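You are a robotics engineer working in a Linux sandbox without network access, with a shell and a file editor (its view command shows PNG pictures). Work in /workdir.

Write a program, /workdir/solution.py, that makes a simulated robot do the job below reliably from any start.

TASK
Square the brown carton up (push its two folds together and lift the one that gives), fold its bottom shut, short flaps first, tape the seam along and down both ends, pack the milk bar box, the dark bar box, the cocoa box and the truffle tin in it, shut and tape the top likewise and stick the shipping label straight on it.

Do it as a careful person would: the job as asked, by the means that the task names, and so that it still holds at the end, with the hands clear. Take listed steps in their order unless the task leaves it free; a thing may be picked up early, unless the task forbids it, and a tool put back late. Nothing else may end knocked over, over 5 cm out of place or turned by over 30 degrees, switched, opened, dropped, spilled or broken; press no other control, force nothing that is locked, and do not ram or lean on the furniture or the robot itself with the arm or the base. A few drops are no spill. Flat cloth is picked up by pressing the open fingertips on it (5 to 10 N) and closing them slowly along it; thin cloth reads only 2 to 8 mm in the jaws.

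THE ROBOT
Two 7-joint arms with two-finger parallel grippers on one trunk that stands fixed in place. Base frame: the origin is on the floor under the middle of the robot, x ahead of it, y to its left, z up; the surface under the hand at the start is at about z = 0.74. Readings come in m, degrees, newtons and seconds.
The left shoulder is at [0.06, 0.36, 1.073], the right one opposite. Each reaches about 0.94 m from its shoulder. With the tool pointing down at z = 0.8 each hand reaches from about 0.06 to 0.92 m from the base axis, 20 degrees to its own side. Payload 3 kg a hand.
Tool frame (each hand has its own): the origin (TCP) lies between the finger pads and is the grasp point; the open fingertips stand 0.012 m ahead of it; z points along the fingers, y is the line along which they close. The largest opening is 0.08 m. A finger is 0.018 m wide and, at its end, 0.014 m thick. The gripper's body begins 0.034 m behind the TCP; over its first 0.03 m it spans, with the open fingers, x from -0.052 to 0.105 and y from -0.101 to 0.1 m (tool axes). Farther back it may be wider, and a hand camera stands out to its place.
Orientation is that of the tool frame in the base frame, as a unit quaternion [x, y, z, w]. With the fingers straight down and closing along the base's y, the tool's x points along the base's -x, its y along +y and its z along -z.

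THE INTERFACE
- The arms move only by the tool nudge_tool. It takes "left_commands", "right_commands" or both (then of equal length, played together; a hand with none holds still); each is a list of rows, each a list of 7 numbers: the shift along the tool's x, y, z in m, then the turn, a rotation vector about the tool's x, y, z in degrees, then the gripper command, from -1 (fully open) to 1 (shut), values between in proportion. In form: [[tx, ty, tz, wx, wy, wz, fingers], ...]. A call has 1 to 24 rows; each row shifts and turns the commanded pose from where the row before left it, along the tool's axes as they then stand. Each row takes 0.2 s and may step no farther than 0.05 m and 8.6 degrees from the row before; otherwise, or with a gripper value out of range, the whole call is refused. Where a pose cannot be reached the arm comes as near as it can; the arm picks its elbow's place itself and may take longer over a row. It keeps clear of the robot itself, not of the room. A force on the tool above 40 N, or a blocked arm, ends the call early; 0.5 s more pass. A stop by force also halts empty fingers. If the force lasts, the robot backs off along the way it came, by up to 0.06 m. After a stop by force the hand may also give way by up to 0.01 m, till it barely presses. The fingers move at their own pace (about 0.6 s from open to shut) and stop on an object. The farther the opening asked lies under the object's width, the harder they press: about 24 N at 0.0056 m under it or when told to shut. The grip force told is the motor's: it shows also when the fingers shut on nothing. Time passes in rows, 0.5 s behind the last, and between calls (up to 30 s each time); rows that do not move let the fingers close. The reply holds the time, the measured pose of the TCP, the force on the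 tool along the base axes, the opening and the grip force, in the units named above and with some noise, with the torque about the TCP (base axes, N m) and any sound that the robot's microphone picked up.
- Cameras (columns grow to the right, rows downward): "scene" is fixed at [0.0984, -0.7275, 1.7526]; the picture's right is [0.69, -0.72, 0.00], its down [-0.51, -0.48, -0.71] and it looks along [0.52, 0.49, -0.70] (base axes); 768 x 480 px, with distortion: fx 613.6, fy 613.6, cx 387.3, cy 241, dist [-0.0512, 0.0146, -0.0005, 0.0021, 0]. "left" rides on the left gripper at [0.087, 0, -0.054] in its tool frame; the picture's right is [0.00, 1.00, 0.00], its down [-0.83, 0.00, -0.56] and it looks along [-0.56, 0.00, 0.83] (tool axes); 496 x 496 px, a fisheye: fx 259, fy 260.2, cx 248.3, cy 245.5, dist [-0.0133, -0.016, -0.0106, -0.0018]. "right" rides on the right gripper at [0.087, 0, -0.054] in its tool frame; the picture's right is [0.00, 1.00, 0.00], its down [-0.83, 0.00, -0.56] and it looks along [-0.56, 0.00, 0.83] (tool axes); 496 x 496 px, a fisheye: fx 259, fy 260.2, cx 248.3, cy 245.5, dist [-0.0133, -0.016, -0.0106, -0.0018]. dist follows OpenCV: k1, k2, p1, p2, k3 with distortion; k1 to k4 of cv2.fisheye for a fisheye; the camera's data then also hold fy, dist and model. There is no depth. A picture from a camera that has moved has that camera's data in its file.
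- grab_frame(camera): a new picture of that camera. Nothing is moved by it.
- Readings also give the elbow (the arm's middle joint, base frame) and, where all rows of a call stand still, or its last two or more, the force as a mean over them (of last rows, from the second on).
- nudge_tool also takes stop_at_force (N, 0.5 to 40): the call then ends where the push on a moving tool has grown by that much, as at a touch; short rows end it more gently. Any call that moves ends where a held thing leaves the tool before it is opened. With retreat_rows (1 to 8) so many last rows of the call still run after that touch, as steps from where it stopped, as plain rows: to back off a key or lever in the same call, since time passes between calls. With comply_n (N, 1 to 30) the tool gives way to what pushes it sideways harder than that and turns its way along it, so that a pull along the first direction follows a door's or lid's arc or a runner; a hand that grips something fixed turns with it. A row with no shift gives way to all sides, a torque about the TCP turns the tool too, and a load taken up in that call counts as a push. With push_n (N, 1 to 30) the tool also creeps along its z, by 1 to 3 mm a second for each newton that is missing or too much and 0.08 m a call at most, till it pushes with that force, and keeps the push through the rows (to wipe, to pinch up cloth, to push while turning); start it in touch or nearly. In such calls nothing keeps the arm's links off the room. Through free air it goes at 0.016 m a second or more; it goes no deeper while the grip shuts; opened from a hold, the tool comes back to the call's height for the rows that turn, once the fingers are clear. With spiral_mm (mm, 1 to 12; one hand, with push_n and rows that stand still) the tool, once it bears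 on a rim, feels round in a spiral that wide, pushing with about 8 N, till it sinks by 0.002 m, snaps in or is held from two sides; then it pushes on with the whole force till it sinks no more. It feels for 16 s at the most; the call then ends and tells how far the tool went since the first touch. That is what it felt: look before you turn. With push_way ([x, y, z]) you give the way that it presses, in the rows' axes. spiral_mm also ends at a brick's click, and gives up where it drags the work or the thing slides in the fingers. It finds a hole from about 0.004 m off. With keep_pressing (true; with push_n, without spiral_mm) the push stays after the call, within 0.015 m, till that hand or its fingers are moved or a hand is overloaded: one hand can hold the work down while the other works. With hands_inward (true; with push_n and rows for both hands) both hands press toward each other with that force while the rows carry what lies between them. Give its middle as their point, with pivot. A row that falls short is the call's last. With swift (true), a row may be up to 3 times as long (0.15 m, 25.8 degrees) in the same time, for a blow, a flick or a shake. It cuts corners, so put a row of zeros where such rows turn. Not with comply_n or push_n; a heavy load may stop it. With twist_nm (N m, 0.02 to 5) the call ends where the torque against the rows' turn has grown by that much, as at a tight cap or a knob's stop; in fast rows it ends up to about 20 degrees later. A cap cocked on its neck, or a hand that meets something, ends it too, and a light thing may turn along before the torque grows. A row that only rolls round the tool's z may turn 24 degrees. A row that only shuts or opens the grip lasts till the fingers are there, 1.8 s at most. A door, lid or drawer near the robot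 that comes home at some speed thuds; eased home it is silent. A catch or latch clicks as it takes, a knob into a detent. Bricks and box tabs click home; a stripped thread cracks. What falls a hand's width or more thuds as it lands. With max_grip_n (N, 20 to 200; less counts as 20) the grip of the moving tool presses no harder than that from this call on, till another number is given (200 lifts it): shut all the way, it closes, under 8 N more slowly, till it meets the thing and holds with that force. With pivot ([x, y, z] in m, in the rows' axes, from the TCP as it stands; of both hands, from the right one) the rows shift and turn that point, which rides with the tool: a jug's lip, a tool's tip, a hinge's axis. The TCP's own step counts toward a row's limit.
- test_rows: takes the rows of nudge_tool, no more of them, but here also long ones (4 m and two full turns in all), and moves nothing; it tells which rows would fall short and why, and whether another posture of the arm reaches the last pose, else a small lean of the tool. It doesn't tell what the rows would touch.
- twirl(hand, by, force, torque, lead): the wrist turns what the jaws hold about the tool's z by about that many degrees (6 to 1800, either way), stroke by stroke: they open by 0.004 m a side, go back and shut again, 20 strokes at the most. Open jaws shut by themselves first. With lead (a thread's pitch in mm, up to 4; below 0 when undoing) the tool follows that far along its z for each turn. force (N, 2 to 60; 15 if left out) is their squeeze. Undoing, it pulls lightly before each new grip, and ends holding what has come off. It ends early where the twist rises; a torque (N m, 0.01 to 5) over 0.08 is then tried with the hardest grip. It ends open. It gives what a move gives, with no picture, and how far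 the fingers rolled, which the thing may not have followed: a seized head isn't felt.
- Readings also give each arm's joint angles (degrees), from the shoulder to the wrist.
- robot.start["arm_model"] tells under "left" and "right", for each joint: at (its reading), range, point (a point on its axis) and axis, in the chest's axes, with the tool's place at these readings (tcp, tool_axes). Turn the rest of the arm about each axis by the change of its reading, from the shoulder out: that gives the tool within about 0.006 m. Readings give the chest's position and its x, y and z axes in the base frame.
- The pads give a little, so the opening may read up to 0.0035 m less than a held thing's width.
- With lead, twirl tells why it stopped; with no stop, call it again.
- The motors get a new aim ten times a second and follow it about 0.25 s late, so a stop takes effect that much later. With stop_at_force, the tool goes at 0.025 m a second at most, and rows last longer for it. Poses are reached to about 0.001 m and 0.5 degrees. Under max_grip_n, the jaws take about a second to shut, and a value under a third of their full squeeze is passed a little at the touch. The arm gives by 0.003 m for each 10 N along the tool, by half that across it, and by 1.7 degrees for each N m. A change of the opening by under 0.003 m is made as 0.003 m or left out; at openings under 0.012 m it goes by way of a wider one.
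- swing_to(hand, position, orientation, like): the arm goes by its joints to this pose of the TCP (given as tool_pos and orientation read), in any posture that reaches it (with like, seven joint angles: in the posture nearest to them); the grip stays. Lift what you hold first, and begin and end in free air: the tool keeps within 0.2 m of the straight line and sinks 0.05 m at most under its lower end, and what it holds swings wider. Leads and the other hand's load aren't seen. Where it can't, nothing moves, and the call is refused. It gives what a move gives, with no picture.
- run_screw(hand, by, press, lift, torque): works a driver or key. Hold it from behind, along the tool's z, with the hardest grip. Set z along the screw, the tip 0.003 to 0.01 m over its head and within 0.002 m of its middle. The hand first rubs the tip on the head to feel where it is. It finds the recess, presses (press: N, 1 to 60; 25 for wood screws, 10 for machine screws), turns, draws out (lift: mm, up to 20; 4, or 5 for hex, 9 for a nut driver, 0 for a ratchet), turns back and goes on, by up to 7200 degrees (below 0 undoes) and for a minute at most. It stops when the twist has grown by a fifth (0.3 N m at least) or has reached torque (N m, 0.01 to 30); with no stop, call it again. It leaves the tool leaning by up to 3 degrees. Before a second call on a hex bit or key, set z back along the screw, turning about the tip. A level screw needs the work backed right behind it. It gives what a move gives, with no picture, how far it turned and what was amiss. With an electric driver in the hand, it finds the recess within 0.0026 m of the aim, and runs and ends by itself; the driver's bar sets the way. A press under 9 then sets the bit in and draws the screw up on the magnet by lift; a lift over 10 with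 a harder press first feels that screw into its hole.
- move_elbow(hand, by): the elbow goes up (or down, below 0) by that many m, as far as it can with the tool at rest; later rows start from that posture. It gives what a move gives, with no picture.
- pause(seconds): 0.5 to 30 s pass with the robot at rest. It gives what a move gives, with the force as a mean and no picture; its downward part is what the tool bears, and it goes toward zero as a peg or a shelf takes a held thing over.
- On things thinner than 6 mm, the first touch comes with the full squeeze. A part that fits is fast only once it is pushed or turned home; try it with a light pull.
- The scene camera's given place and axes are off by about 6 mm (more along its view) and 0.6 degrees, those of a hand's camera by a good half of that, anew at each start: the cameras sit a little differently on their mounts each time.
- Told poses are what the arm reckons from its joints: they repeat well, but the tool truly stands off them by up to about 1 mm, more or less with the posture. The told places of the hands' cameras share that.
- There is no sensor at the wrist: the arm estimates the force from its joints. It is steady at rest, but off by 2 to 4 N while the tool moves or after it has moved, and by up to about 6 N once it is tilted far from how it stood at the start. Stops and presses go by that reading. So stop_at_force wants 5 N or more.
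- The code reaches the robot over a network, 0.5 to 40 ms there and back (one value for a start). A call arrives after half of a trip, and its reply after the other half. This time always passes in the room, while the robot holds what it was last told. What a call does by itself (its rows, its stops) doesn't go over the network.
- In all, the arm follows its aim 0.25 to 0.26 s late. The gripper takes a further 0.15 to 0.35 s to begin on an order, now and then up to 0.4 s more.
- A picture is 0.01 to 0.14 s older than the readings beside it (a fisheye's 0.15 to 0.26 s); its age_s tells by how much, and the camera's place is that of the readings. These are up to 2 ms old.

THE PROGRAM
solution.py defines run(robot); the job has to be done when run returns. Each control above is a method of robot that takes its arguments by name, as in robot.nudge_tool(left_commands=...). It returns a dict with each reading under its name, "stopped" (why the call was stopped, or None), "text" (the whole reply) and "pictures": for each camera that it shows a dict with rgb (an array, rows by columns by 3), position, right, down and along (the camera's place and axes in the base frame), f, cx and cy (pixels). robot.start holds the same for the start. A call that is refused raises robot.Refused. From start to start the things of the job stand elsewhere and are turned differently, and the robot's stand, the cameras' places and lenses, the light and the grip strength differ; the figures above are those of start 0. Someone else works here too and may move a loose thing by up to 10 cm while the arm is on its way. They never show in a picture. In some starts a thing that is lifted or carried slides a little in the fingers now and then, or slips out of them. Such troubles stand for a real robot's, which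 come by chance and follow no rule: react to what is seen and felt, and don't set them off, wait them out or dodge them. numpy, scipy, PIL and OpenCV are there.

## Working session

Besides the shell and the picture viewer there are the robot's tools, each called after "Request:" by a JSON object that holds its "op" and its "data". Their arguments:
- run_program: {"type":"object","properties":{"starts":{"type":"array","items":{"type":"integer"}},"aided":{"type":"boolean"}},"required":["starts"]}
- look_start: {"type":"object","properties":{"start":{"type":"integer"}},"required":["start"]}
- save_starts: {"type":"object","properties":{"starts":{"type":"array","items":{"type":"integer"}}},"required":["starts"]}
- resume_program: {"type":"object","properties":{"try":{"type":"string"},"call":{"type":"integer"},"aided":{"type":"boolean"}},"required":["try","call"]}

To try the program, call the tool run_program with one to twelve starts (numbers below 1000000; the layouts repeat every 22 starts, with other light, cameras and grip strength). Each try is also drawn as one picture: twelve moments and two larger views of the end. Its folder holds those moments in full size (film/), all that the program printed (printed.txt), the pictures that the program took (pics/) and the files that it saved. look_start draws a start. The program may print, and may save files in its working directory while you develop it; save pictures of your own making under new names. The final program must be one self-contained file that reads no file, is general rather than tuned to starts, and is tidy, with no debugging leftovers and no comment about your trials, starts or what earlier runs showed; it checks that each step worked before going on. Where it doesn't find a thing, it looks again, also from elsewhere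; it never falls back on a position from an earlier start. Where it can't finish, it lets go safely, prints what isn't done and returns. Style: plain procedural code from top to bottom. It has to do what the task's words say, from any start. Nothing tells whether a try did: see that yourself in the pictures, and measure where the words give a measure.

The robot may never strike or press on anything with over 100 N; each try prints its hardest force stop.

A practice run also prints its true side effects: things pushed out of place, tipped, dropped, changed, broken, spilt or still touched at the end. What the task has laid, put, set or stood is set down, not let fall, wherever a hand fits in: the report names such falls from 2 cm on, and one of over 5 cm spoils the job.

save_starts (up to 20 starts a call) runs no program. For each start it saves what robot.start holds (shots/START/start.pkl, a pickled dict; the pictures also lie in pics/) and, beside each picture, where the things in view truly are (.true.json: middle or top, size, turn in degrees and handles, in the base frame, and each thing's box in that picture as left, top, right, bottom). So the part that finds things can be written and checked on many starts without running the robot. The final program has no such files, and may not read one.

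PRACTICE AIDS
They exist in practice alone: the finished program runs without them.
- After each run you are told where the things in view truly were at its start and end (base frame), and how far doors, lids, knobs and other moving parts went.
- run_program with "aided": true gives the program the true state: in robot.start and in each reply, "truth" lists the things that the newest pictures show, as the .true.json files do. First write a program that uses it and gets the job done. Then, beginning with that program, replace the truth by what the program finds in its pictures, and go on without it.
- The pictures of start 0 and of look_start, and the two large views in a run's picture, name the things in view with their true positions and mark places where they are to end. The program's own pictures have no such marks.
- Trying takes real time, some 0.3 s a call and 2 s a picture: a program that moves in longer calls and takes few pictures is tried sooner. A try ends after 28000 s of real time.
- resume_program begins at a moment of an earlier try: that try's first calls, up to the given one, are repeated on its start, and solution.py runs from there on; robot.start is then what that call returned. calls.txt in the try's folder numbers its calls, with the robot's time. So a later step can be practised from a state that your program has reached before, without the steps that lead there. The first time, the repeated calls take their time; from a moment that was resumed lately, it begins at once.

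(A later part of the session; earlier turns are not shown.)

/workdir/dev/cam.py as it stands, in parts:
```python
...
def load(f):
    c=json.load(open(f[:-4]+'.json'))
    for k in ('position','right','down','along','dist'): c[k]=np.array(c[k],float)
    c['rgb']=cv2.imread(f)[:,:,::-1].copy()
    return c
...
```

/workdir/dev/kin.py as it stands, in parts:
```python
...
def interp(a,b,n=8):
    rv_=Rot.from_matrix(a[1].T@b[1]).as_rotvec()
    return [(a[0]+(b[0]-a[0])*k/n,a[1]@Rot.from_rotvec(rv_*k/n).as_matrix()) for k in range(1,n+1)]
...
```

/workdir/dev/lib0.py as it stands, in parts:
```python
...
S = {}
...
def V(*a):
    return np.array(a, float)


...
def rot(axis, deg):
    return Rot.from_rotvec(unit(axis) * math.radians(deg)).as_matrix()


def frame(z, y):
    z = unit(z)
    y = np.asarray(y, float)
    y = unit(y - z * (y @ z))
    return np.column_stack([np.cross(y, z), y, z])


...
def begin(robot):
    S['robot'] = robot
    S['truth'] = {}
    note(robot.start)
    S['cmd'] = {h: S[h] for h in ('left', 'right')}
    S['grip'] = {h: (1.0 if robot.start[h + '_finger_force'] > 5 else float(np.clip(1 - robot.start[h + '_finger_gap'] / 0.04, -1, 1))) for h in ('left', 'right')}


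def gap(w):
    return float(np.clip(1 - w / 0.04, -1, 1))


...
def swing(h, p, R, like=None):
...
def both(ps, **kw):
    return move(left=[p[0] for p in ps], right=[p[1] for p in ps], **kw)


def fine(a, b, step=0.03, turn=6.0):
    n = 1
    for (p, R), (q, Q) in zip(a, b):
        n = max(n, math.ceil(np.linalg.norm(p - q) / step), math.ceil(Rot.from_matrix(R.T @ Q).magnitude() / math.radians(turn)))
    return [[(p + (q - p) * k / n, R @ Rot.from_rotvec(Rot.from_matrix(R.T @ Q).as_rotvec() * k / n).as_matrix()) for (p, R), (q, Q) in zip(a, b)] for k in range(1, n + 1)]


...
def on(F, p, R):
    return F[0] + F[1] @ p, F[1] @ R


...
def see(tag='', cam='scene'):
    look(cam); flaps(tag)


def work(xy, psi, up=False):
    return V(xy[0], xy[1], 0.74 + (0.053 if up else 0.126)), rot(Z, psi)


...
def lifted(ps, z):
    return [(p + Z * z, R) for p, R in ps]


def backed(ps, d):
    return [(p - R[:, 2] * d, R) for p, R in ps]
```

```bash
cd /workdir; for n in 11 13 15 16 18 20; do echo "#### e$n"; cat dev/e$n.py; done; tail -25 runs/040_start11/calls.txt
```

```text
#### e11

def run(robot):
    begin(robot)
    T = S['truth']['brown carton']
    c = V(*T['centre']); c[2] = 0.74
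    yaw = T['yaw'] + 90
    c1, yaw1 = V(0.655, -0.215, 0.74), 0
    def press(c, yaw, z):
        G = rot(Z, yaw); return c - G[:, 1] * 0.075 + Z * (z + 0.012), G @ DOWN
    move(right=[press(c, yaw, 0.05), press(c, yaw, 0.02)], tag=None)
    move(right=[press(c, yaw, 0.0)], stop_at_force=6, tag='touch')
    z = S['right'][0][2] - 0.752 - 0.003
    move(right=[press(c, yaw, z)], tag='press')
    move(right=[press(c1, yaw1, z)], step=0.01, turn=2, tag='drag')
    move(right=[press(c1, yaw1, 0.06)], tag=None)
    look('scene'); angles()
    T = S['truth']['brown carton']
    c = V(*T['centre']); c[2] = 0.74
    yaw = T['yaw'] + 90
    up = lambda ps, z: [(p + Z * z, R) for p, R in ps]
    P = fold_poses(c, yaw, 0, 0, off=0.011)
    both([up(P, 0.08), up(P, 0.008)], tag=None)
    low = lambda ps: [(ps[0][0] - Z * 0.0007, ps[0][1]), (ps[1][0] + Z * 0.001, ps[1][1])]
    both([low(P), low(fold_poses(c, yaw, 0, 0))], step=0.003, tag='in')
    e2 = rot(Z, yaw) @ Y
    (pl, RL), (pr, RR) = low(fold_poses(c, yaw, 0, 0))
    for d in (0.005, 0.008):
        both([[(pl - e2 * d, RL), (pr + e2 * d, RR)]], step=0.002, tag='squeeze')
    for h in (0.012, 0.03, 0.052):
        both([[(pl - e2 * d, RL), (pr + e2 * d + Z * h, RR)]], step=0.002, tag='lift')
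        look('scene'); angles()
    both([fold_poses(c, yaw, a, max(0, a - 47)) for a in np.linspace(24, 96, 25)], tag='96')
    look('scene'); angles()
    c2, yaw2 = V(0.68, -0.22, 0.74), 30
    both([fold_poses(c + (c2 - c) * k + Z * 0.004, yaw + (yaw2 - yaw) * k, 96, 49) for k in np.linspace(0, 1, 10)], tag='yaw')
    look('scene'); angles()
    both([fold_poses(c2, yaw2, a, max(0, a - 49)) for a in np.linspace(96, 70, 10)], tag='70')
    look('scene'); angles()
    both([fold_poses(c2, yaw2, a, max(0, a - 49)) for a in np.linspace(70, 45, 10)], tag='45')
    look('scene'); angles()
    P = fold_poses(c2, yaw2, 40, 0, off=0.015)
    both([P], tag=None)
    both([up(P, 0.15)], tag='up')
    look('scene'); angles()
    robot.pause(seconds=10)
    look('scene'); angles()
#### e13

def run(robot):
    begin(robot)
    c, yaw = V(0.661, -0.215, 0.74), 1
    def pop(a):
        d = np.interp(a, [8, 26], [0.0165, 0.002])
        (pl, RL), (pr, RR) = fold_poses(c, yaw, a, 0, off=-d + 0.0036 * 0, below=0.007)
        return [(pl - Z * 0.0007, RL), (pr, RR)]
    both([pop(2)], step=0.002, tag='sq')
    both([pop(a) for a in np.linspace(2, 26, 24)], tag='26'); brief()
    both([fold_poses(c, yaw, a, max(0, a - 47), off=-0.001) for a in np.linspace(26, 60, 12)], tag='60'); brief()
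    both([fold_poses(c, yaw, a, max(0, a - 47), off=-0.001) for a in np.linspace(60, 96, 12)], tag='96'); brief()
    c2, yaw2 = V(0.68, -0.22, 0.74), 30
    both([fold_poses(c + (c2 - c) * k + Z * 0.003, yaw + (yaw2 - yaw) * k, 96, 49, off=-0.001) for k in np.linspace(0, 1, 10)], tag='yaw'); brief()
    both([fold_poses(c2, yaw2, a, max(0, a - 49), off=-0.001) for a in np.linspace(96, 70, 10)], tag='70'); brief()
    both([fold_poses(c2, yaw2, a, max(0, a - 49)) for a in np.linspace(70, 45, 10)], tag='45'); brief()
    P = fold_poses(c2, yaw2, 40, 0, off=0.015)
    both([P], tag=None)
    both([[(p + Z * 0.15, R) for p, R in P]], tag=None); brief()
    robot.pause(seconds=10); brief()
#### e15

def run(robot):
    begin(robot)
    a = 41
    F0 = lying(V(0.678, -0.221, 0.74), 30, a)
    u = -0.075 * math.cos(math.radians(a))
    g = flap_pinch(1, a, u, cam=-1)
    p, R = on(F0, *flap_pinch(1, a, u, cam=-1, bend=12))
    p = on(F0, *g)[0]
    move(left=[(V(0.6, 0.1, 1.0), S['left'][1])], tag=None)
    swing('right', p - R[:, 2] * 0.07 + Z * 0.06, R, like=[-37, 27, 18, 151, 129, 82, -93])
    move(right=[(p - R[:, 2] * 0.05, R, gap(0.05)), (p, R)], step=0.02, tag='in')
    grip('right', 1); see()
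    C = V(0.67, -0.21)
    F1 = standing(C, 45)
    way = []
    for k in np.linspace(0, 1, 16)[1:]:
        K = rot(Z, 15 * k) @ rot(-F0[1][:, 0], 90 * k) @ F0[1]
        o = F0[0] + (F1[0] - F0[0]) * k
        th = math.radians(90 * k)
        o[2] = 0.74 + 0.127 * math.sin(th) + (0.075 * math.sin(math.radians(a)) + 0.004) * math.cos(th) + 0.012
        way.append(on((o, K), *g))
    move(right=way, tag='up'); see()
    move(right=[on(F1, *g)], step=0.003, tag='down'); see()
    grip('right', gap(0.03))
    p, R = S['cmd']['right']
    move(right=[(p + Z * 0.06, R)], tag=None); see('', 'right'); see()
    for n in S['fresh']:
        if n.startswith('brown'): print(n, {k: v for k, v in S['truth'][n].items() if k in ('pivot', 'centre')})
#### e16

def run(robot):
    begin(robot)
    F = standing(V(0.670, -0.2245), 45)
    two = lambda a, F=F, **k: [on(F, *flap_pinch(1, a, -0.075, lean=22, **k)), on(F, *flap_pinch(-1, a, 0.075, lean=22, **k))]
    (pl, RL), (pr, RR) = two(50.3)
    move(right=[(pr + Z * 0.07, S['right'][1])], tag=None)
    swing('right', pr - RR[:, 2] * 0.06, RR, like=[0, 20, 0, 100, 0, 50, -120])
    move(left=[(pl - RL[:, 2] * 0.06, RL, gap(0.03))], tag='over')
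    both([[(pl, RL), (pr, RR)]], step=0.02, tag='in')
    S['grip'] = {'left': 1, 'right': 1}
    both([two(50.3)] * 5, tag='grip'); see()
    G = (F[0] + Z * 0.004, F[1])
    a0 = 50.3
    for a1 in (100, 130, 145, 155, 165):
        both([two(a, G) for a in np.linspace(a0, a1, max(4, int((a1 - a0) / 3)))], tag=None); see(a1)
        a0 = a1
    robot.pause(seconds=10)
    both([two(a, G) for a in np.linspace(a0, 88, 22)] + [two(88)], tag=None); see(88)
    S['grip'] = {'left': gap(0.06), 'right': gap(0.06)}
    both([two(88)] * 5, tag=None); see('open')
#### e18

def run(robot):
    begin(robot)
    two = lambda a, F, **k: [on(F, *flap_pinch(1, a, -0.075, lean=22, **k)), on(F, *flap_pinch(-1, a, 0.075, lean=22, **k))]
    F = standing(V(0.670, -0.2245), 45); G = (F[0] + Z * 0.004, F[1])
    S['cmd']['left'], S['cmd']['right'] = two(130, G)
    both([two(133, G), two(135, G)] + [two(135, G)] * 10, tag=None)
    both([two(a, G) for a in np.linspace(135, 90, 12)], tag=None)
    F1 = standing(V(0.655, -0.205), 70)
    both([two(90, (G[0] + (F1[0] - F[0]) * k, rot(Z, 25 * k) @ G[1])) for k in np.linspace(0, 1, 8)] + [two(90, F1)], tag=None)
    F = F1
    both([two(90, F, bend=b) for b in np.linspace(0, 62, 12)], tag='bend')
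    both([two(90, F, bend=b) for b in np.linspace(62, 30, 6)], tag=None)
    S['grip'] = {'left': gap(0.04), 'right': gap(0.04)}
    P = two(90, F, bend=30)
    both([P] * 5 + [[(p - R[:, 2] * 0.06, R) for p, R in P]], tag=None); see('open')
    S['grip'] = {'left': gap(0.05), 'right': gap(0.05)}
    short = lambda th, r: [on(F, *flap_push(-X, th, r, 20)), on(F, *flap_push(X, th, r, 0))]
    up = lambda ps, z: [(p + Z * z, R) for p, R in ps]
    both(fine([S['cmd']['left'], S['cmd']['right']], up(short(-15, 0.062), 0.04)), tag='over')
    both([short(-15, 0.062)], step=0.02, tag='down'); see()
    t0 = -15
    rr = lambda t: np.interp(t, [30, 130], [0.062, 0.045])
    for t1 in (45, 90, 115, 135):
        r = both([short(t, rr(t)) for t in np.linspace(t0, t1, int((t1 - t0) / 5) + 1)], tag=None); see(t1)
        if r['stopped']: return
        t0 = t1
    both([short(t, 0.045) for t in np.linspace(135, 60, 8)] + [up(short(60, 0.045), 0.07)], tag=None); see('back'); see('', 'right')
#### e20

def run(robot):
    begin(robot)
    F = work(V(0.655, -0.205), -20)
    S['grip'] = {'left': -1, 'right': gap(0.06)}
    ln = lambda t: np.interp(t, [5, 70], [0, 30])
    long = lambda n, th: on(F, *push_pose(n, th, ln(th), r0=0.058, r1=0.03))
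    up = lambda ps, z: [(p + Z * z, R) for p, R in ps]
    hold = lambda w: on(F, V(0, 0.05, w + 0.012), frame(-Z, X))
    both([up([S['cmd']['left'], S['cmd']['right']], 0.02)], tag=None)
    mid = [on(F, *flap_push(unit(V(-1, 1, 0)), -45, 0.062, 20)), on(F, *flap_push(unit(V(1, -1, 0)), -45, 0.062, 10))]
    P = [hold(0.14), up([long(-Y, -45)], 0.035)[0]]
    both(fine([S['cmd']['left'], S['cmd']['right']], up(mid, 0.07)) + fine(up(mid, 0.07), P), tag='over')
    both([[hold(0.09), long(-Y, -45)]], step=0.02, tag='down')
    move(left=[hold(0.044)], step=0.01, tag='hold'); see(); see('', 'left')
    t0 = -45
    for t1 in (0, 20, 45, 70, 90):
        r = move(right=[long(-Y, t) for t in np.linspace(t0, t1, int((t1 - t0) / 5) + 1)], tag=None); see(t1)
        if r['stopped']: return
        t0 = t1
    p, R = S['cmd']['right']
    move(right=[(p - Z * 0.002, R)], tag='press')
    S['grip']['left'] = gap(0.06)
    move(left=[hold(0.14), up([long(Y, -45)], 0.035)[0], long(Y, -45)], step=0.03, tag='round'); see()
    t0 = -45
    for t1 in (0, 20, 45, 90):
        r = move(left=[long(Y, t) for t in np.linspace(t0, t1, int((t1 - t0) / 5) + 1)], tag=None); see(t1)
        if r['stopped']: return
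        t0 = t1
    robot.pause(seconds=2)
    both([[long(Y, t), long(-Y, t)] for t in np.linspace(90, 20, 8)] + [up([long(Y, 20), long(-Y, 20)], 0.05)], tag=None); see('back'); see('', 'right')
161 222.4 s swing_to
162 225.9 s swing_to
163 227.0 s nudge_tool
164 228.1 s nudge_tool
165 230.0 s nudge_tool
166 231.5 s nudge_tool
167 236.0 s nudge_tool
168 236.0 s grab_frame
169 240.6 s nudge_tool
170 240.6 s grab_frame
171 241.7 s nudge_tool
172 241.7 s grab_frame
173 242.8 s nudge_tool
174 242.8 s grab_frame
175 243.9 s nudge_tool
176 243.9 s grab_frame
177 245.4 s nudge_tool
178 246.9 s nudge_tool
179 248.5 s nudge_tool
180 248.5 s grab_frame
181 248.5 s grab_frame
182 252.2 s swing_to
183 257.3 s swing_to
184 258.6 s nudge_tool
185 258.6 s grab_frame
```

View /workdir/start0/pics/000_scene.png

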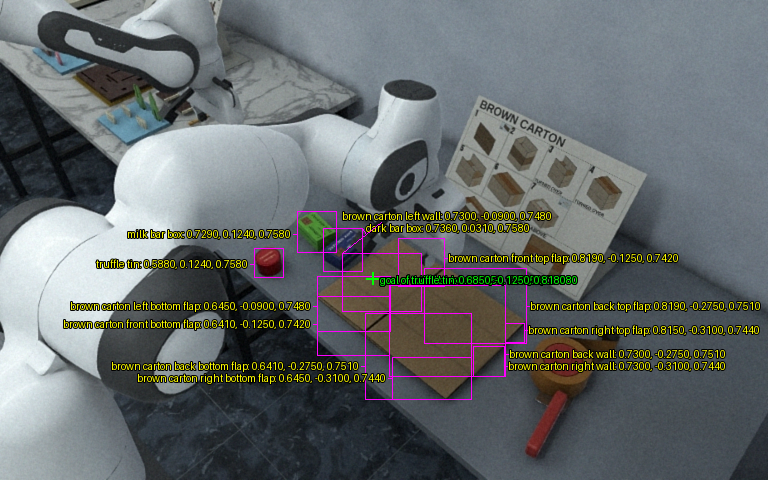

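```bash
cd /workdir; for n in 21 22 24 25 30 32; do echo "#### e$n"; cat dev/e$n.py; done; cat dev/k6.py; python3 - <<'E'
import json
d=json.load(open('/workdir/shots/11/pics/000_right.true.json')) if __import__('os').path.exists('/workdir/shots/11/pics/000_right.true.json') else None
if d is None:
    import os; print(os.listdir('/workdir/shots/11/pics'))
else:
    for t in (d if isinstance(d,list) else d['things']): print({k:v for k,v in t.items() if k!='box'})
E
```

```text
#### e21

def run(robot):
    begin(robot)
    F = work(V(0.651, -0.2065), -20)
    S['grip'] = {'left': gap(0.06), 'right': gap(0.06)}
    hold = lambda w: on(F, V(-0.08, 0, w) + rot(Y, -25) @ V(0, 0, 0.0158), rot(Y, -25) @ DOWN)
    o, G = V(0.819, -0.595, 0.769), rot(Z, -14)
    hp, hR = hand_in_gun()
    p, R = o + G @ hp, G @ hR
    move(right=[(V(0.62, -0.45, 1.03), S['right'][1])], tag=None)
    move(left=[hold(0.14), hold(0.11)], tag=None)
    move(left=[hold(0.0505)], step=0.008, tag='hold'); see()
    swing('right', p + Z * 0.12, R, like=[-20, 50, 5, 95, -20, 30, -170])
    move(right=[(p - R[:, 2] * 0.06, R, gap(0.06)), (p, R)], step=0.02, tag='down')
    grip('right', 1)
    move(right=[(p + Z * 0.15, R)], step=0.02, tag='lift')
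    P = tape_hand(F, -0.05, 84, press=-0.02)
    swing('right', P[0] + V(-0.03, -0.12, 0), P[1], like=[-1, 31, -2, 91, 78, 64, -117])
    move(right=[P], tag='at'); FT('right')
    look('scene', 'right', 'left'); print(S['truth'].get('red tape gun'), gun_pose(F[0] + F[1] @ tape_point(-0.05, -0.02), -F[1][:, 0], 84))
#### e22

def run(robot):
    begin(robot)
    F = work(V(0.650, -0.207), -20)
    hold = lambda w: on(F, V(-0.08, 0, w) + rot(Y, -25) @ V(0, 0, 0.0158), rot(Y, -25) @ DOWN)
    S['grip']['left'] = gap(0.03)
    move(left=[hold(0.052), hold(0.047)], step=0.001, tag='hold'); see()
    for pr in (-0.005, 0, 0.002, 0.004, 0.006):
        move(right=[tape_hand(F, -0.05, 84, press=pr)], step=0.004, tag=None); FT('right', pr)
    see('', 'right')
    for d in (-0.04, -0.02, 0):
        move(right=[tape_hand(F, d, 84, press=pr)], step=0.005, tag=None); FT('right', d)
    see('', 'right')
    move(right=[tape_hand(F, d, 84, press=pr) for d in np.linspace(0, 0.02, 8)], tag=None); FT('right', d)
    for d in (0.03, 0.05, 0.08):
        move(right=[tape_hand(F, d, 84, press=pr)], step=0.005, tag=None); FT('right', d)
    see('', 'right'); see('', 'left'); see()
#### e24

def run(robot):
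    begin(robot)
    F = work(V(0.648, -0.207), -20)
    hold = lambda w: on(F, V(-0.08, 0, w) + rot(Y, -25) @ V(0, 0, 0.0158), rot(Y, -25) @ DOWN)
    Rs = rot(X, -35) @ frame(-Z, X)
    side = lambda w, v=0.055: on(F, V(-0.03, v, w + 0.005) - Rs[:, 2] * 0.012, Rs)
    S['grip']['left'] = gap(0.03)
    move(left=[hold(0.075)], step=0.01, tag='up'); see()
    S['grip']['left'] = gap(0.06)
    p, R = hold(0.08)
    move(left=[(p + F[1][:, 1] * 0.10, R), side(0.08, 0.09), side(0.06)], tag=None)
    move(left=[side(0.049)], step=0.004, tag='side'); see()
    for d, e in ((0.13, 72), (0.18, 58), (0.23, 44)):
        move(right=[tape_hand(F, d, e, press=0.003)], step=0.008, turn=2, tag=None); FT('right', d)
    see('', 'left')
    pr = lambda d: np.interp(d, [0.24, 0.25, 0.265, 0.275], [0.003, 0, 0, 0.005])
    move(right=[tape_hand(F, d, 40, press=pr(d)) for d in np.linspace(0.235, 0.275, 12)], tag=None); FT('right')
    for d in (0.295, 0.315):
        move(right=[tape_hand(F, d, 40, press=0.005)], step=0.005, tag=None); FT('right', d)
    see('', 'left')
    for e in (48, 56, 64, 72):
        r = move(right=[tape_hand(F, d, e, press=0.005)], turn=2, tag=e); FT('right', e); see('', 'left')
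#### e25

def run(robot):
    begin(robot)
    F = work(V(0.648, -0.207), -20)
    p, R = tape_hand(F, 0.315, 48, press=-0.012)
    move(right=[(p, R), (p + Z * 0.10, R)], step=0.02, tag='off')
    move(left=[(S['left'][0] + V(0, 0.03, 0.03), S['left'][1]), (V(0.55, 0.15, 1.0), DOWN)], tag=None)
    P = tape_hand(F, 0.1, 75, press=-0.06)
    move(right=[P], tag='mid'); FT('right')
    o, G = V(0.819, -0.595, 0.769), rot(Z, -14)
    hp, hR = hand_in_gun()
    p, R = o + G @ hp, G @ hR
    swing('right', p + Z * 0.15, R, like=[-20, 50, 5, 95, -20, 30, -170])
    move(right=[(p + Z * 0.02, R)], tag=None)
    move(right=[(p, R)], step=0.004, tag='down')
    grip('right', gap(0.06))
    move(right=[(p - R[:, 2] * 0.1, R)], tag=None)
    see(); print(S['truth']['red tape gun'])
    p, R = cam_pose(F[0] + F[1] @ V(-0.113, 0, 0.02), F[1] @ V(1, -0.1, -0.6), 0.2, Y)
    move(left=[(p, R)], tag='look'); look('left')
    p, R = cam_pose(F[0] + F[1] @ V(0.113, 0, 0.02), F[1] @ V(-0.5, 0.6, -0.6), 0.2, -X)
    swing('right', p, R); look('right'); look('scene')
#### e30

def run(robot):
    begin(robot)
    F = work(V(0.650, -0.207), -20)
    hold = lambda w: on(F, V(-0.08, 0, w) + rot(Y, -25) @ V(0, 0, 0.0158), rot(Y, -25) @ DOWN)
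    S['grip']['left'] = gap(0.03)
    move(left=[hold(0.052), hold(0.047)], step=0.001, tag=None)
    E = 88
    move(right=[tape_hand(F, -0.052, E, press=-0.01)], tag=None); dev('right', F, 'free')
    for pr in (-0.002, 0.001, 0.002, 0.003, 0.004, 0.005, 0.006, 0.007, 0.008, 0.01, 0.012, 0.015):
        r = move(right=[tape_hand(F, -0.052, E, press=pr), tape_hand(F, -0.035, E, press=pr), tape_hand(F, -0.052, E, press=pr)], step=0.004, tag=None); dev('right', F, pr)
        if 'rip' in r['text']: break
    move(right=[tape_hand(F, -0.052, E, press=-0.02), tape_hand(F, -0.085, 84, press=-0.055)], step=0.02, tag='off'); look('right')
    move(right=[tape_hand(F, -0.052, E, press=-0.02), tape_hand(F, -0.052, E, press=pr)], step=0.004, tag=None); dev('right', F, pr)
    for d in np.arange(-0.046, 0.001, 0.006):
        move(right=[tape_hand(F, d, E, press=pr)], step=0.003, tag=None); dev('right', F, '%.3f' % d)
    move(right=[tape_hand(F, d, E, press=-0.02), tape_hand(F, -0.085, 84, press=-0.055)], step=0.02, tag='off'); look('right')
#### e32

def run(robot):
    begin(robot)
    F0 = work((0.645, -0.1985), -19)
    F1 = F0
    for beta, pr, w0 in ((8, 0.004, 0.0), (12, 0.004, 0), (15, 0.004, 0), (18, 0.004, 0), (21, 0.004, 0), (25, 0.004, -0.02), (-15, 0.004, 0.035), (-20, 0.004, 0.04), (-25, 0.004, 0.045)):
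        both([flip_poses(F0, F1, 0, -0.004, lift=0, beta=beta, w0=w0)], tag=None)
        both([flip_poses(F0, F1, 0, pr, lift=0, beta=beta, w0=w0)], step=0.004, tag=None)
        both([flip_poses(F0, F1, 0, pr, lift=0.015, beta=beta, w0=w0)], step=0.003, tag=None); dev('left', F0, (beta, w0)); look('scene'); print('    ', S['truth']['brown carton']['centre'])
        both([flip_poses(F0, F1, 0, pr, lift=0, beta=beta, w0=w0)], step=0.003, tag=None)
        both([flip_poses(F0, F1, 0, -0.004, lift=0, beta=beta, w0=w0)], tag=None)
import kin, numpy as np, sys
from lib0 import *
def hg(g,xg): return V(xg,-0.016,0), frame(V(math.sin(math.radians(g)),0,-math.cos(math.radians(g))),Y)
def th(F,d,e,g=16,xg=-0.037):
    hp,hR=hg(g,xg); o,G=gun_pose(F[0]+F[1]@tape_point(d,0.005),-F[1][:,0],e); return o+G@hp,G@hR
for up in (False,True):
  for psi in (-35,-20,-5):
    for cx,cy in ((0.655,-0.205),(0.69,-0.205),(0.73,-0.205),(0.69,-0.27)):
        F=work((cx,cy),psi,up)
        P=[th(F,-0.05,78),th(F,0.02,78),th(F,0.13,60),th(F,0.24,15),th(F,0.27,8),th(F,0.315,8),th(F,0.315,50)]
        path=[P[0]]
        for a,b in zip(P,P[1:]): path+=kin.interp(a,b,4)
        q,e=kin.ik('right',*P[0],[-1,31,-2,91,78,64,60],null=0.2)
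        qs,w=kin.follow('right',path,q)
        print(up,psi,cx,cy,'w%.3f'%max(w,e),np.round(qs[0]).astype(int).tolist(),np.round(qs[20]).astype(int).tolist(), np.round(kin.fk('right',qs[20])[2][3],2))
{'name': 'brown carton', 'centre': [0.724, -0.2, 0.742], 'size': [0.22, 0.101, 0.004], 'yaw': -84.0, 'tilt': 0, 'foot_top_z': [0.74, 0.743]}
{'name': 'milk bar box', 'centre': [0.609, 0.029, 0.758], 'size': [0.09, 0.052, 0.036], 'yaw': 110.0, 'tilt': 0, 'foot_top_z': [0.74, 0.776]}
{'name': 'brown carton inside', 'top': [0.679, -0.204, 0.818], 'size': [0.208, 0.138], 'yaw': -84.0}
{'name': 'dark bar box', 'centre': [0.73, 0.03, 0.758], 'size': [0.09, 0.052, 0.036], 'yaw': 166.0, 'tilt': 0, 'foot_top_z': [0.74, 0.776]}
{'name': 'cocoa box', 'centre': [0.711, 0.191, 0.758], 'size': [0.09, 0.052, 0.036], 'yaw': 106.0, 'tilt': 0, 'foot_top_z': [0.74, 0.776]}
{'name': 'truffle tin', 'centre': [0.608, 0.157, 0.758], 'size': [0.057, 0.057, 0.037], 'yaw': -12.0, 'tilt': 0, 'foot_top_z': [0.74, 0.777]}
{'name': 'shipping label', 'centre': [0.909, 0.049, 0.815], 'size': [0.076, 0.114, 0.0], 'yaw': -90.0, 'tilt': 0, 'foot_top_z': [0.814, 0.816]}
{'name': 'brown carton back bottom flap', 'centre': [0.65, -0.358, 0.751], 'handles': [[0.624, -0.396, 0.751]], 'moves': 'turns', 'axis': [0.1, -1.0, 0.0], 'pivot': [0.688, -0.354, 0.751], 'now': 0.0, 'shut_open': [90.0, 0.0]}
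{'name': 'brown carton back wall', 'centre': [0.739, -0.349, 0.751], 'moves': 'turns', 'axis': [-1.0, -0.1, 0.0], 'pivot': [0.749, -0.458, 0.749], 'now': 178.0, 'shut_open': [90.0, 0.0]}
{'name': 'brown carton front bottom flap', 'centre': [0.635, -0.208, 0.742], 'handles': [[0.602, -0.176, 0.742]], 'moves': 'turns', 'axis': [-0.1, 1.0, 0.0], 'pivot': [0.673, -0.205, 0.742], 'now': 0.0, 'shut_open': [90.0, 0.0]}
{'name': 'brown carton left bottom flap', 'centre': [0.636, -0.173, 0.748], 'handles': [[0.609, -0.2, 0.749]], 'moves': 'turns', 'axis': [0.1, -0.99, 0.03], 'pivot': [0.674, -0.169, 0.748], 'now': 0.0, 'shut_open': [90.0, 0.0]}
{'name': 'brown carton left wall', 'centre': [0.72, -0.165, 0.748], 'moves': 'turns', 'axis': [-1.0, -0.1, 0.0], 'pivot': [0.728, -0.239, 0.749], 'now': 2.0, 'shut_open': [90.0, 0.0]}
{'name': 'brown carton back top flap', 'centre': [0.827, -0.34, 0.751], 'handles': [[0.857, -0.337, 0.751]], 'moves': 'turns', 'axis': [-0.1, 1.0, 0.0], 'pivot': [0.789, -0.344, 0.751], 'now': 0.0, 'shut_open': [90.0, 0.0]}
{'name': 'brown carton front top flap', 'centre': [0.812, -0.191, 0.742], 'handles': [[0.842, -0.188, 0.742]], 'moves': 'turns', 'axis': [0.1, -1.0, 0.0], 'pivot': [0.774, -0.195, 0.742], 'now': 0.0, 'shut_open': [90.0, 0.0]}
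{'name': 'brown carton left top flap', 'centre': [0.805, -0.156, 0.748], 'handles': [[0.834, -0.153, 0.748]], 'moves': 'turns', 'axis': [-0.1, 0.99, -0.03], 'pivot': [0.767, -0.16, 0.748], 'now': 0.0, 'shut_open': [90.0, 0.0]}
{'name': 'red tape gun', 'centre': [0.819, -0.595, 0.769], 'size': [0.307, 0.125, 0.058], 'yaw': -14.0, 'tilt': 0, 'foot_top_z': [0.74, 0.798], 'handles': [[0.725, -0.59, 0.769]]}
```

```bash
cd /workdir
cat > dev/k8.py <<'E'
import numpy as np, math
from scipy.optimize import differential_evolution
def boxpts(x0,x1,y0,y1,d0,d1,s=4):
    g=lambda a,b: np.linspace(a,b,max(2,int(abs(b-a)/s)+1))
    P=[]
    for x in (x0,x1):
        for y in (y0,y1): P+=[(x,y,d) for d in g(d0,d1)]
        for d in (d0,d1): P+=[(x,y,d) for y in g(y0,y1)]
    for y in (y0,y1):
        for d in (d0,d1): P+=[(x,y,d) for x in g(x0,x1)]
    return P
def hand(gap):
    P=boxpts(-20,20,-101,101,34,100)+boxpts(-52,-28,-16,16,42,78)+boxpts(69,105,-13,13,48,82)
    for s in (1,-1):
        for d in np.linspace(-12,34,12):
            t=np.interp(d,[-12,6,20],[14,17,26])
            P+=[(x,s*(gap/2+t),d) for x in (-10,10)]
    return np.array(P,float)
H=hand(60)
def Rx(a): a=math.radians(a); return np.array([[1,0,0],[0,math.cos(a),-math.sin(a)],[0,math.sin(a),math.cos(a)]])
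def Ry(a): a=math.radians(a); return np.array([[math.cos(a),0,math.sin(a)],[0,1,0],[-math.sin(a),0,math.cos(a)]])
def sd(P,lo,hi):
    q=np.maximum(np.array(lo)-P,P-np.array(hi))
    return np.linalg.norm(np.maximum(q,0),axis=1)+np.minimum(q.max(1),0)
C=np.array([(x,y,z) for x in(-45,45) for y in(-26,26) for z in(0,36)],float)
# world axes here: 0 = v (camera side +), 1 = u, 2 = up
def ev(par,u,others,show=False):
    phi,a,h,hang,roll,v=par
    Pb=H@Ry(-phi).T+[a,0,h]
    R=Ry(hang)@Rx(roll)
    c=C@R.T; i=np.argmin(c[:,2])
    low=np.array([0,-26 if roll>0 else 26,0.])
    t=np.array([v,u+(low[1]-(R@low)[1] if abs(u)>1 else 0),(7.2 if abs(u)>30 else 3.6)-c[i,2]])
    P=Pb@R.T+t; c=c+t
    obs=[([-200,110,0],[200,114,102]),([-200,-114,0],[200,-110,102]),([75,-200,0],[79,200,106]),([-79,-200,0],[-75,200,106])]
    cl=[sd(P,*o).min() for o in obs]
    cl.append(min(75-np.abs(c[:,0]).max(),110-np.abs(c[:,1]).max()))
    cl+=[sd(P,[-70,o-28,0],[70,o+28,44]).min() for o in others]
    # long flaps: camera side held out 60, other side resting at 29
    for s,ang in ((1,55),(-1,27)):
        q=P[P[:,2]>104]; n=np.array([math.cos(math.radians(ang)),-math.sin(math.radians(ang))])
        rel=np.c_[s*q[:,0]-75,q[:,2]-104]; al=rel@np.array([-n[1],n[0]])
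        k=al<75
        cl.append((-rel[k]@n).min() if k.any() else 50)
    fall=(R@[0,0,18]+t)[2]-18-(7.2 if abs(u)>30 else 3.6)
    pick=(Pb[np.abs(Pb[:,0]-a)+np.abs(Pb[:,1])>58][:,2]).min()
    if show: print('phi %.0f a %.0f h %.0f hang %.0f roll %.0f v %.0f'%tuple(par),'fall %.1f'%fall,'cl',np.round(cl).astype(int).tolist(),'tcp',np.round(R@[a,0,h]+t),'pick low %.0f'%pick)
    return min(cl),fall
if __name__=='__main__':
  for u,oth in ((62,[-62]),(0,[62,-62])):
    for hmax in (30,34):
      for fm in (12,17,24):
        f=lambda p: (lambda r: -r[0]+5*max(0,r[1]-fm))(ev(p,u,oth))
        r=differential_evolution(f,[(0,35),(-32,32),(18,hmax),(0,40),(0,30),(-25,25)],seed=1,maxiter=40,popsize=10,tol=1e-3,polish=False)
        print(u,hmax,fm,end=' '); ev(r.x,u,oth,True)
E
cd dev; time python3 k8.py
```

```text
62 30 12 phi 24 a -6 h 30 hang 6 roll 15 v 7 fall 10.6 cl [0, 43, 10, 4, 19, 3, 6, 4] tcp [ 4. 53. 48.] pick low 23
62 30 17 phi 22 a -27 h 29 hang 15 roll 14 v 8 fall 16.7 cl [3, 49, 8, 4, 13, 23, 3, 4] tcp [-11.  54.  60.] pick low 34
62 30 24 phi 35 a -20 h 30 hang 23 roll 20 v 7 fall 23.2 cl [11, 41, 17, 10, 10, 19, 10, 10] tcp [ 0. 51. 66.] pick low 25
62 34 12 phi 35 a 23 h 29 hang 7 roll 10 v -10 fall 9.6 cl [0, 54, 16, 9, 20, 3, 15, 22] tcp [16. 57. 43.] pick low 25
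62 34 17 phi 27 a -19 h 34 hang 13 roll 19 v 13 fall 17.0 cl [8, 38, 15, 8, 8, 12, 8, 8] tcp [ 1. 50. 61.] pick low 28
62 34 24 phi 35 a -21 h 34 hang 25 roll 19 v 5 fall 23.9 cl [12, 42, 20, 12, 12, 26, 11, 11] tcp [-1. 50. 71.] pick low 30
0 30 12 phi 17 a -31 h 30 hang 16 roll 0 v -2 fall 12.1 cl [9, 9, -2, -1, 23, -2, -2, -1, 0] tcp [-24.  -0.  54.] pick low 36
0 30 17 phi 31 a -32 h 30 hang 24 roll 0 v 7 fall 17.0 cl [9, 9, 15, 8, 12, 5, 5, 8, 8] tcp [-10.  -0.  63.] pick low 25
0 30 24 phi 3 a -27 h 30 hang 37 roll 0 v 8 fall 23.2 cl [9, 9, 9, 64, 9, 11, 11, 15, 66] tcp [ 4. -0. 70.] pick low 38
0 34 12 phi 19 a -31 h 34 hang 16 roll 0 v 1 fall 11.7 cl [9, 9, 4, 1, 21, 1, 1, 1, 1] tcp [-20.  -0.  57.] pick low 39
0 34 17 phi 31 a -32 h 34 hang 24 roll 0 v 8 fall 16.9 cl [9, 9, 19, 10, 12, 9, 9, 10, 10] tcp [-8. -0. 66.] pick low 29
0 34 24 phi 34 a -32 h 34 hang 31 roll 0 v -3 fall 20.7 cl [10, 9, 19, 9, 21, 16, 16, 9, 10] tcp [-13.  -0.  72.] pick low 29
real	0m11.800s
user	0m11.807s
sys	0m0.096s
```

```bash
cd /workdir; cat > dev/lib1.py <<'E'


def turn_about(a, t):
    K = np.array([[0, -a[2], a[1]], [a[2], 0, -a[0]], [-a[1], a[0], 0]])
    return np.eye(3) + math.sin(t) * K + (1 - math.cos(t)) * K @ K


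def arm(h):
    if 'arm' + h not in S:
        m = S['model'][h]
        ax = np.array(m['axis'])
        S['arm' + h] = (np.array(m['at']), np.array(m['point']), ax / np.linalg.norm(ax, axis=1)[:, None], np.array(m['tcp']),
                        Rot.from_matrix(np.array(m['tool_axes']).T).as_matrix(), np.array(m['range']))
    return S['arm' + h]


def fk(h, q):
    at, pt, ax, tcp, axes, _ = arm(h)
    R, t, P, A = np.eye(3), V(0, 0, 1.073), [], []
    for i in range(7):
        P.append(R @ pt[i] + t)
        A.append(R @ ax[i])
        Ri = turn_about(ax[i], math.radians(q[i] - at[i]))
        t, R = t + R @ (pt[i] - Ri @ pt[i]), R @ Ri
    return R @ tcp + t, R @ axes, np.array(P), np.array(A)


def ik(h, p, R, q0, margin=4):
    lo, hi = arm(h)[5].T + V(margin, -margin)[:, None]
    q = np.clip(np.array(q0, float), lo, hi)
    for _ in range(60):
        pp, RR, P, A = fk(h, q)
        e = np.r_[p - pp, 0.3 * Rot.from_matrix(R @ RR.T).as_rotvec()]
        if np.linalg.norm(e) < 3e-4:
            return q
        J = np.vstack([np.cross(A, pp - P).T, 0.3 * A.T])
        for _ in range(2):
            dq = np.degrees(J.T @ np.linalg.solve(J @ J.T + 2e-4 * np.eye(6), e))
            J = J * ~(((dq < 0) & (q <= lo)) | ((dq > 0) & (q >= hi)))
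        q = np.clip(q + dq * min(1, 15 / max(np.abs(dq).max(), 1e-9)), lo, hi)


def posture(h, p, R):
    best = None
    for q7 in (-170, -90, -10, 70):
        for q1, q3 in ((-20, -15), (0, 0)):
            s = 1 if h == 'left' else -1
            q = ik(h, p, R, [s * q1, 30, s * q3, 100, 0, 55, q7])
            if q is not None:
                c = abs(q[2]) + abs(q[4]) + 3 * max(0, abs(q[6] + 45) - 130)
                if best is None or c < best[0]:
                    best = c, q
    return best and best[1]


def joints(h):
    return np.array(S['last'][h + '_joint angles'])


def travel(h, p, R, like=None):
    q = posture(h, p, R) if like is None else ik(h, p, R, like)
    q0 = joints(h)
    path = [fk(h, q0 + (q - q0) * k) for k in np.linspace(0, 1, 15)]
    print('travel', h, np.round(q0).astype(int).tolist(), '->', np.round(q).astype(int).tolist(), 'minz %.3f' % min(a[0][2] for a in path))
    return swing(h, p, R, like=q)


def long_pinch(sg, bend, u=0.075, lean=22):
    cam = -sg
    B = rot(X, -sg * bend)
    R = rot(Y, cam * lean) @ frame(-Z, -cam * Y)
    return V(cam * u, sg * 0.0767, 0.051) + B @ V(0, 0, 0.063), B @ R


def start(robot):
    begin(robot)
    S['model'] = robot.start.get('arm_model') or MODEL
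E
python3 - <<'E'
import pickle
m=pickle.load(open('/workdir/shots/11/start.pkl','rb'))['arm_model']
open('/workdir/dev/lib1.py','a').write('\n\nMODEL = %r\n'%(m,))
m0=pickle.load(open('/workdir/shots/0/start.pkl','rb'))
print(m0['arm_model']['left']); print(m['left']['point'], m['left']['at']); print([k for k in m0])
for s in range(20):
    d=pickle.load(open('/workdir/shots/%d/start.pkl'%s,'rb')); print(s,d['chest position'],d['left_tool_pos'],d['right_tool_pos'], d['chest axes'][0])
E
cat > dev/e33.py <<'E'

def run(robot):
    start(robot)
    F = work((0.65, -0.1693), 0, True)
    print(joints('left'), joints('right'))
    both([lifted(backed([S['left'], S['right']], 0.03), 0.08)], tag=None)
    pin = lambda b: [on(F, *long_pinch(sg, b)) for sg in (1, -1)]
    P = pin(0)
    travel('left', P[0][0] + V(0, 0.08, 0.16), P[0][1])
    travel('right', P[1][0] + V(-0.03, -0.08, 0.16), P[1][1])
    S['grip'] = {'left': gap(0.04), 'right': gap(0.04)}
    both([backed(P, 0.05)], tag=None); see()
    both([P], step=0.02, tag='in')
    S['grip'] = {'left': 1, 'right': 1}
    both([P] * 5, tag=None); see()
    both([pin(b) for b in np.linspace(0, 62, 12)], tag='bend'); see()
    both([pin(b) for b in np.linspace(62, 30, 6)], tag=None)
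    S['grip'] = {'left': gap(0.04), 'right': gap(0.04)}
    both([pin(30)] * 5 + [backed(pin(30), 0.06)], tag=None); see('open')
    S['grip'] = {'left': gap(0.05), 'right': gap(0.05)}
    def out(th, r=0.055):
        t = math.radians(th)
        return [on(F, n * (0.112 + r * math.sin(t) - 0.009 - 0.002 * math.cos(t)) + Z * (0.047 + r * math.cos(t) + 0.002 * math.sin(t) + 0.012), frame(-Z, np.cross(-Z, n))) for n in (-X, X)]
    both(fine([S['cmd']['left'], S['cmd']['right']], lifted(out(-12), 0.05)), tag='over')
    both([out(-12)], step=0.02, tag=None); see()
    t0 = -12
    for t1 in (30, 60, 85):
        both([out(t) for t in np.linspace(t0, t1, 8)], tag=None); see(t1); t0 = t1
    both([out(t) for t in np.linspace(t0, 30, 6)] + [lifted(out(30), 0.06)], tag=None); see('off')
E
cat dev/lib0.py dev/lib1.py dev/e33.py > solution.py
```

```text
{'at': [4.09, 5.71, 2.05, 118.11, -0.25, 56.18, 6.26], 'range': [[-164.0, 164.0], [-99.0, 99.0], [-164.0, 164.0], [6.0, 174.0], [-164.0, 164.0], [-33.0, 179.0], [-209.0, 119.0]], 'point': [[0.06, 0.36, 0.0], [0.06, 0.36, 0.0], [0.0913, 0.3578, 0.3144], [0.173, 0.349, 0.3062], [0.5358, 0.3095, 0.1611], [0.5358, 0.3095, 0.1611], [0.6232, 0.3, 0.0541]], 'axis': [[0.0, 0.0, -1.0], [0.0713, 0.9975, 0.0], [-0.0992, 0.0071, -0.995], [0.1066, 0.9943, -0.0035], [-0.8259, 0.0906, 0.5565], [0.1091, 0.994, 0.0001], [0.0, -0.0001, 1.0]], 'slides': [False, False, False, False, False, False, False], 'tcp': [0.6232, 0.3, -0.0459], 'tool_axes': [[-1.0, 0.0001, 0.0], [0.0001, 1.0, 0.0001], [0.0, 0.0001, -1.0]]}
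[[0.06, 0.36, 0.0], [0.06, 0.36, 0.0], [0.0598, 0.3601, 0.316], [0.1351, 0.3263, 0.316], [0.4464, 0.1868, 0.1214], [0.4464, 0.1868, 0.1214], [0.5266, 0.1509, 0.0142]] [19.75, -0.03, 4.38, 131.87, 0.03, 48.25, 24.09]
['stopped', 'text', 'time_s', 'left_tool_pos', 'left_orientation', 'left_force', 'left_wrist_torque', 'left_finger_gap', 'left_finger_force', 'left_joint angles', 'left_elbow', 'right_tool_pos', 'right_orientation', 'right_force', 'right_wrist_torque', 'right_finger_gap', 'right_finger_force', 'right_joint angles', 'right_elbow', 'chest position', 'chest axes', 'pictures', 'arm_model']
0 [0.0001, -0.0001, 1.0731] [0.6232, 0.3, 1.0273] [0.6192, -0.2576, 1.0568] [1.0, 0.0, 0.0]
1 [-0.0001, -0.0, 1.0729] [0.5225, 0.2616, 1.0372] [0.5166, -0.1813, 0.9769] [1.0, 0.0, 0.0]
2 [-0.0, 0.0002, 1.0728] [0.4505, 0.3153, 1.0475] [0.5478, -0.1484, 1.0289] [1.0, 0.0, 0.0]
3 [-0.0001, -0.0001, 1.073] [0.6275, 0.1709, 1.0383] [0.6246, -0.2399, 1.0537] [1.0, 0.0, 0.0]
4 [0.0001, -0.0001, 1.073] [0.5099, 0.3294, 1.0547] [0.6633, -0.2125, 1.0244] [1.0, 0.0, 0.0]
5 [0.0, -0.0002, 1.0729] [0.5703, 0.1887, 1.02] [0.5614, -0.304, 1.0811] [1.0, 0.0, 0.0]
6 [-0.0001, 0.0001, 1.0729] [0.4967, 0.2595, 1.082] [0.6381, -0.2154, 0.991] [1.0, 0.0, 0.0]
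7 [0.0001, -0.0001, 1.073] [0.4502, 0.3097, 1.0722] [0.6519, -0.1483, 1.0544] [1.0, 0.0, 0.0]
8 [-0.0, -0.0, 1.0729] [0.5005, 0.1771, 1.0389] [0.5506, -0.2423, 1.0786] [1.0, 0.0, 0.0]
9 [-0.0, -0.0, 1.073] [0.5792, 0.2688, 1.0217] [0.5155, -0.1961, 1.0564] [1.0, 0.0, 0.0]
10 [-0.0, -0.0001, 1.073] [0.5651, 0.1356, 1.053] [0.5617, -0.3288, 1.077] [1.0, 0.0, 0.0]
11 [-0.0001, 0.0001, 1.0733] [0.5265, 0.1509, 0.9871] [0.5814, -0.3491, 0.9868] [1.0, 0.0, 0.0]
12 [0.0, -0.0002, 1.0729] [0.6134, 0.3188, 1.0529] [0.5162, -0.142, 1.0631] [1.0, 0.0, 0.0]
13 [0.0001, 0.0001, 1.0732] [0.5242, 0.1968, 1.0826] [0.5892, -0.2165, 0.9933] [1.0, 0.0, 0.0]
14 [-0.0001, 0.0001, 1.0731] [0.6447, 0.2554, 0.9821] [0.4733, -0.2639, 1.0351] [1.0, 0.0, 0.0]
15 [0.0003, 0.0001, 1.0729] [0.5085, 0.1116, 1.0303] [0.5199, -0.3097, 1.069] [1.0, 0.0, 0.0]
16 [0.0001, 0.0001, 1.0731] [0.4659, 0.7177, 0.9855] [0.4774, -0.2027, 1.0811] [1.0, 0.0, 0.0]
17 [0.0001, 0.0, 1.0731] [0.5895, 0.2497, 1.0511] [0.5536, -0.2326, 1.0067] [1.0, 0.0, 0.0]
18 [0.0, 0.0002, 1.0731] [0.5458, 0.2301, 1.0177] [0.5781, -0.191, 0.9994] [1.0, 0.0, 0.0]
19 [-0.0001, -0.0001, 1.073] [0.5617, 0.1994, 1.074] [0.5385, -0.2539, 1.0375] [1.0, 0.0, 0.0]
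```

Request:
{"op": "resume_program", "data": {"try": "040_start11", "call": 181, "aided": true}}

```text
start 11: the program ran to its end; ended at 280 s after 24 calls; force stops 0; side effects: none; picture: runs/041_start11/film.png
truly, at the start (base frame, m): brown carton middle [0.724, -0.2, 0.742], turned -84.0 degrees; milk bar box middle [0.609, 0.029, 0.758], turned 110.0 degrees; brown carton inside top [0.679, -0.204, 0.818], turned -84.0 degrees; dark bar box middle [0.73, 0.03, 0.758], turned 166.0 degrees; cocoa box middle [0.711, 0.191, 0.758], turned 106.0 degrees; truffle tin middle [0.608, 0.157, 0.758], turned -12.0 degrees; shipping label middle [0.909, 0.049, 0.815], turned -90.0 degrees; brown carton back bottom flap middle [0.65, -0.358, 0.751], turned to 0.0 degrees (shut 90.0, open 0.0); brown carton back wall middle [0.739, -0.349, 0.751], turned to 178.0 degrees (shut 90.0, open 0.0); brown carton front bottom flap middle [0.635, -0.208, 0.742], turned to 0.0 degrees (shut 90.0, open 0.0); brown carton left bottom flap middle [0.636, -0.173, 0.748], turned to 0.0 degrees (shut 90.0, open 0.0); brown carton left wall middle [0.72, -0.165, 0.748], turned to 2.0 degrees (shut 90.0, open 0.0); brown carton back top flap middle [0.827, -0.34, 0.751], turned to 0.0 degrees (shut 90.0, open 0.0); brown carton front top flap middle [0.812, -0.191, 0.742], turned to 0.0 degrees (shut 90.0, open 0.0); brown carton left top flap middle [0.805, -0.156, 0.748], turned to 0.0 degrees (shut 90.0, open 0.0); red tape gun middle [0.819, -0.595, 0.769], turned -14.0 degrees
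truly, at the end (base frame, m): brown carton middle [0.652, -0.245, 0.792], turned 178.0 degrees; milk bar box middle [0.609, 0.029, 0.758], turned 110.0 degrees; brown carton inside top [0.654, -0.168, 0.748], turned 178.0 degrees; dark bar box middle [0.73, 0.03, 0.758], turned 166.0 degrees; cocoa box middle [0.711, 0.191, 0.758], turned 106.0 degrees; truffle tin middle [0.608, 0.157, 0.758], turned -12.0 degrees; shipping label middle [0.909, 0.049, 0.815], turned -90.0 degrees; brown carton right top flap middle [0.514, -0.165, 0.868], turned to -40.9 degrees (shut 90.0, open 0.0); brown carton left top flap middle [0.788, -0.171, 0.868], turned to -41.7 degrees (shut 90.0, open 0.0); brown carton right wall middle [0.539, -0.164, 0.792], turned to 87.4 degrees (shut 90.0, open 0.0); brown carton left wall middle [0.762, -0.171, 0.792], turned to 87.4 degrees (shut 90.0, open 0.0); brown carton front top flap middle [0.651, -0.263, 0.877], turned to -28.6 degrees (shut 90.0, open 0.0); brown carton back top flap middle [0.65, -0.073, 0.877], turned to -28.5 degrees (shut 90.0, open 0.0); brown carton left bottom flap middle [0.724, -0.172, 0.746], turned to 89.8 degrees (shut 90.0, open 0.0); brown carton right bottom flap middle [0.577, -0.164, 0.746], turned to 89.9 degrees (shut 90.0, open 0.0); brown carton back wall middle [0.65, -0.091, 0.792], turned to 92.6 degrees (shut 90.0, open 0.0)
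truly, parts that move: brown carton back bottom flap turns from 90 (shut) to 0 (open) degrees: 0 at the start, 0 to 90.3 on the way, 90 at the end; brown carton back wall turns from 90 (shut) to 0 (open) degrees: 178 at the start, 92.6 to 178 on the way, 92.6 at the end; brown carton front bottom flap turns from 90 (shut) to 0 (open) degrees: 0 at the start, 0 to 90.3 on the way, 90.2 at the end; brown carton left bottom flap turns from 90 (shut) to 0 (open) degrees: 0 at the start, 0 to 90 on the way, 89.8 at the end; brown carton left wall turns from 90 (shut) to 0 (open) degrees: 2 at the start, 2 to 87.4 on the way, 87.4 at the end; brown carton back top flap turns from 90 (shut) to 0 (open) degrees: 0 at the start, -60.6 to 0.7 on the way, -28.5 at the end; brown carton front top flap turns from 90 (shut) to 0 (open) degrees: 0 at the start, -60.9 to 1.2 on the way, -28.6 at the end; brown carton left top flap turns from 90 (shut) to 0 (open) degrees: 0 at the start, -84.5 to 0 on the way, -41.7 at the end
FB=90 FT=-61 LT=-0 LW=87 RT=1 RW=87 ([0.651, -0.246, 0.792], -180.0, 90) F [-3, 6, 5] [-6, 3, 6] g 3.2 3.2
open KB=90 KT=-29 KW=93 FB=90 FT=-29 LB=90 LT=-0 LW=87 RB=90 RT=1 RW=87 ([0.65, -0.247, 0.792], 180.0, 90) F [-2, 2, 2] [-4, 0, 1] g 40.3 40.3
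over t=272 |l 0.558 -0.122 0.952 F[-2, 1, 1] g50.2 |r 0.742 -0.216 0.952 F[-2, 0, 0] g50.2
    >> stops so far: 1
    >> stopped in row 6 (left hand): the arm was blocked (arm near the other arm); the commanded pose is now the measured one
None t=274 |l 0.560 -0.141 0.930 F[0, 0, 0] g50.2 |r 0.743 -0.198 0.931 F[1, 0, -2] g50.2
    >> stops so far: 2
    >> stopped in row 4 (left hand): the arm was blocked (arm near the other arm); the commanded pose is now the measured one
 KB=90 KT=-29 KW=93 FB=90 FT=-29 LB=90 LT=-0 LW=87 RB=90 RT=1 RW=87 ([0.65, -0.247, 0.792], 180.0, 90) F [0, 0, 0] [1, 0, -2] g 50.2 50.2
None t=275 |l 0.560 -0.141 0.930 F[-1, 0, 0] g50.2 |r 0.743 -0.199 0.930 F[-1, -3, -1] g50.2
    >> left hand out of reach, approached as far as the arm can: row 1 (row 1: the arm would meet the other arm; short by 0.02 m and 4.0 degrees)
    >> right hand out of reach, approached as far as the arm can: row 1 (row 1: the arm would meet the other arm; short by 0.021 m and 4.0 degrees)
    >> stops so far: 3
    >> stopped in row 1 (left hand): the arm was blocked (arm near the other arm); the commanded pose is now the measured one
30 KB=90 KT=-29 KW=93 FB=90 FT=-29 LB=90 LT=-0 LW=87 RB=90 RT=1 RW=87 ([0.65, -0.247, 0.792], 180.0, 90) F [-1, 0, 0] [-1, -3, -1] g 50.2 50.2
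None t=276 |l 0.528 -0.165 0.908 F[3, -1, 1] g50.2 |r 0.777 -0.170 0.902 F[-2, 0, 2] g50.2
    >> left hand out of reach, approached as far as the arm can: row 2 (row 2: the arm would meet the other arm; short by 0.009 m and 1.0 degrees)
    >> stops so far: 3
60 KB=90 KT=-28 KW=93 FB=90 FT=-29 LB=90 LT=-26 LW=87 RB=90 RT=-21 RW=87 ([0.652, -0.244, 0.792], 178.0, 90) F [3, -1, 1] [-2, 0, 2] g 50.2 50.2
85 KB=90 KT=-28 KW=93 FB=90 FT=-29 LB=90 LT=-84 LW=87 RB=90 RT=-83 RW=87 ([0.652, -0.244, 0.792], 178.0, 90) F [2, 0, 4] [0, 0, 3] g 50.2 50.2
None t=280 |l 0.516 -0.168 0.896 F[0, -1, 0] g50.2 |r 0.780 -0.169 0.899 F[1, 1, 0] g50.2
    >> left hand out of reach, approached as far as the arm can: row 6 (row 6: the arm would meet the other arm; short by 0.005 m and 0.0 degrees)
    >> stops so far: 3
off KB=90 KT=-28 KW=93 FB=90 FT=-29 LB=90 LT=-42 LW=87 RB=90 RT=-41 RW=87 ([0.652, -0.245, 0.792], 178.0, 90) F [0, -1, 0] [1, 1, 0] g 50.2 50.2
```

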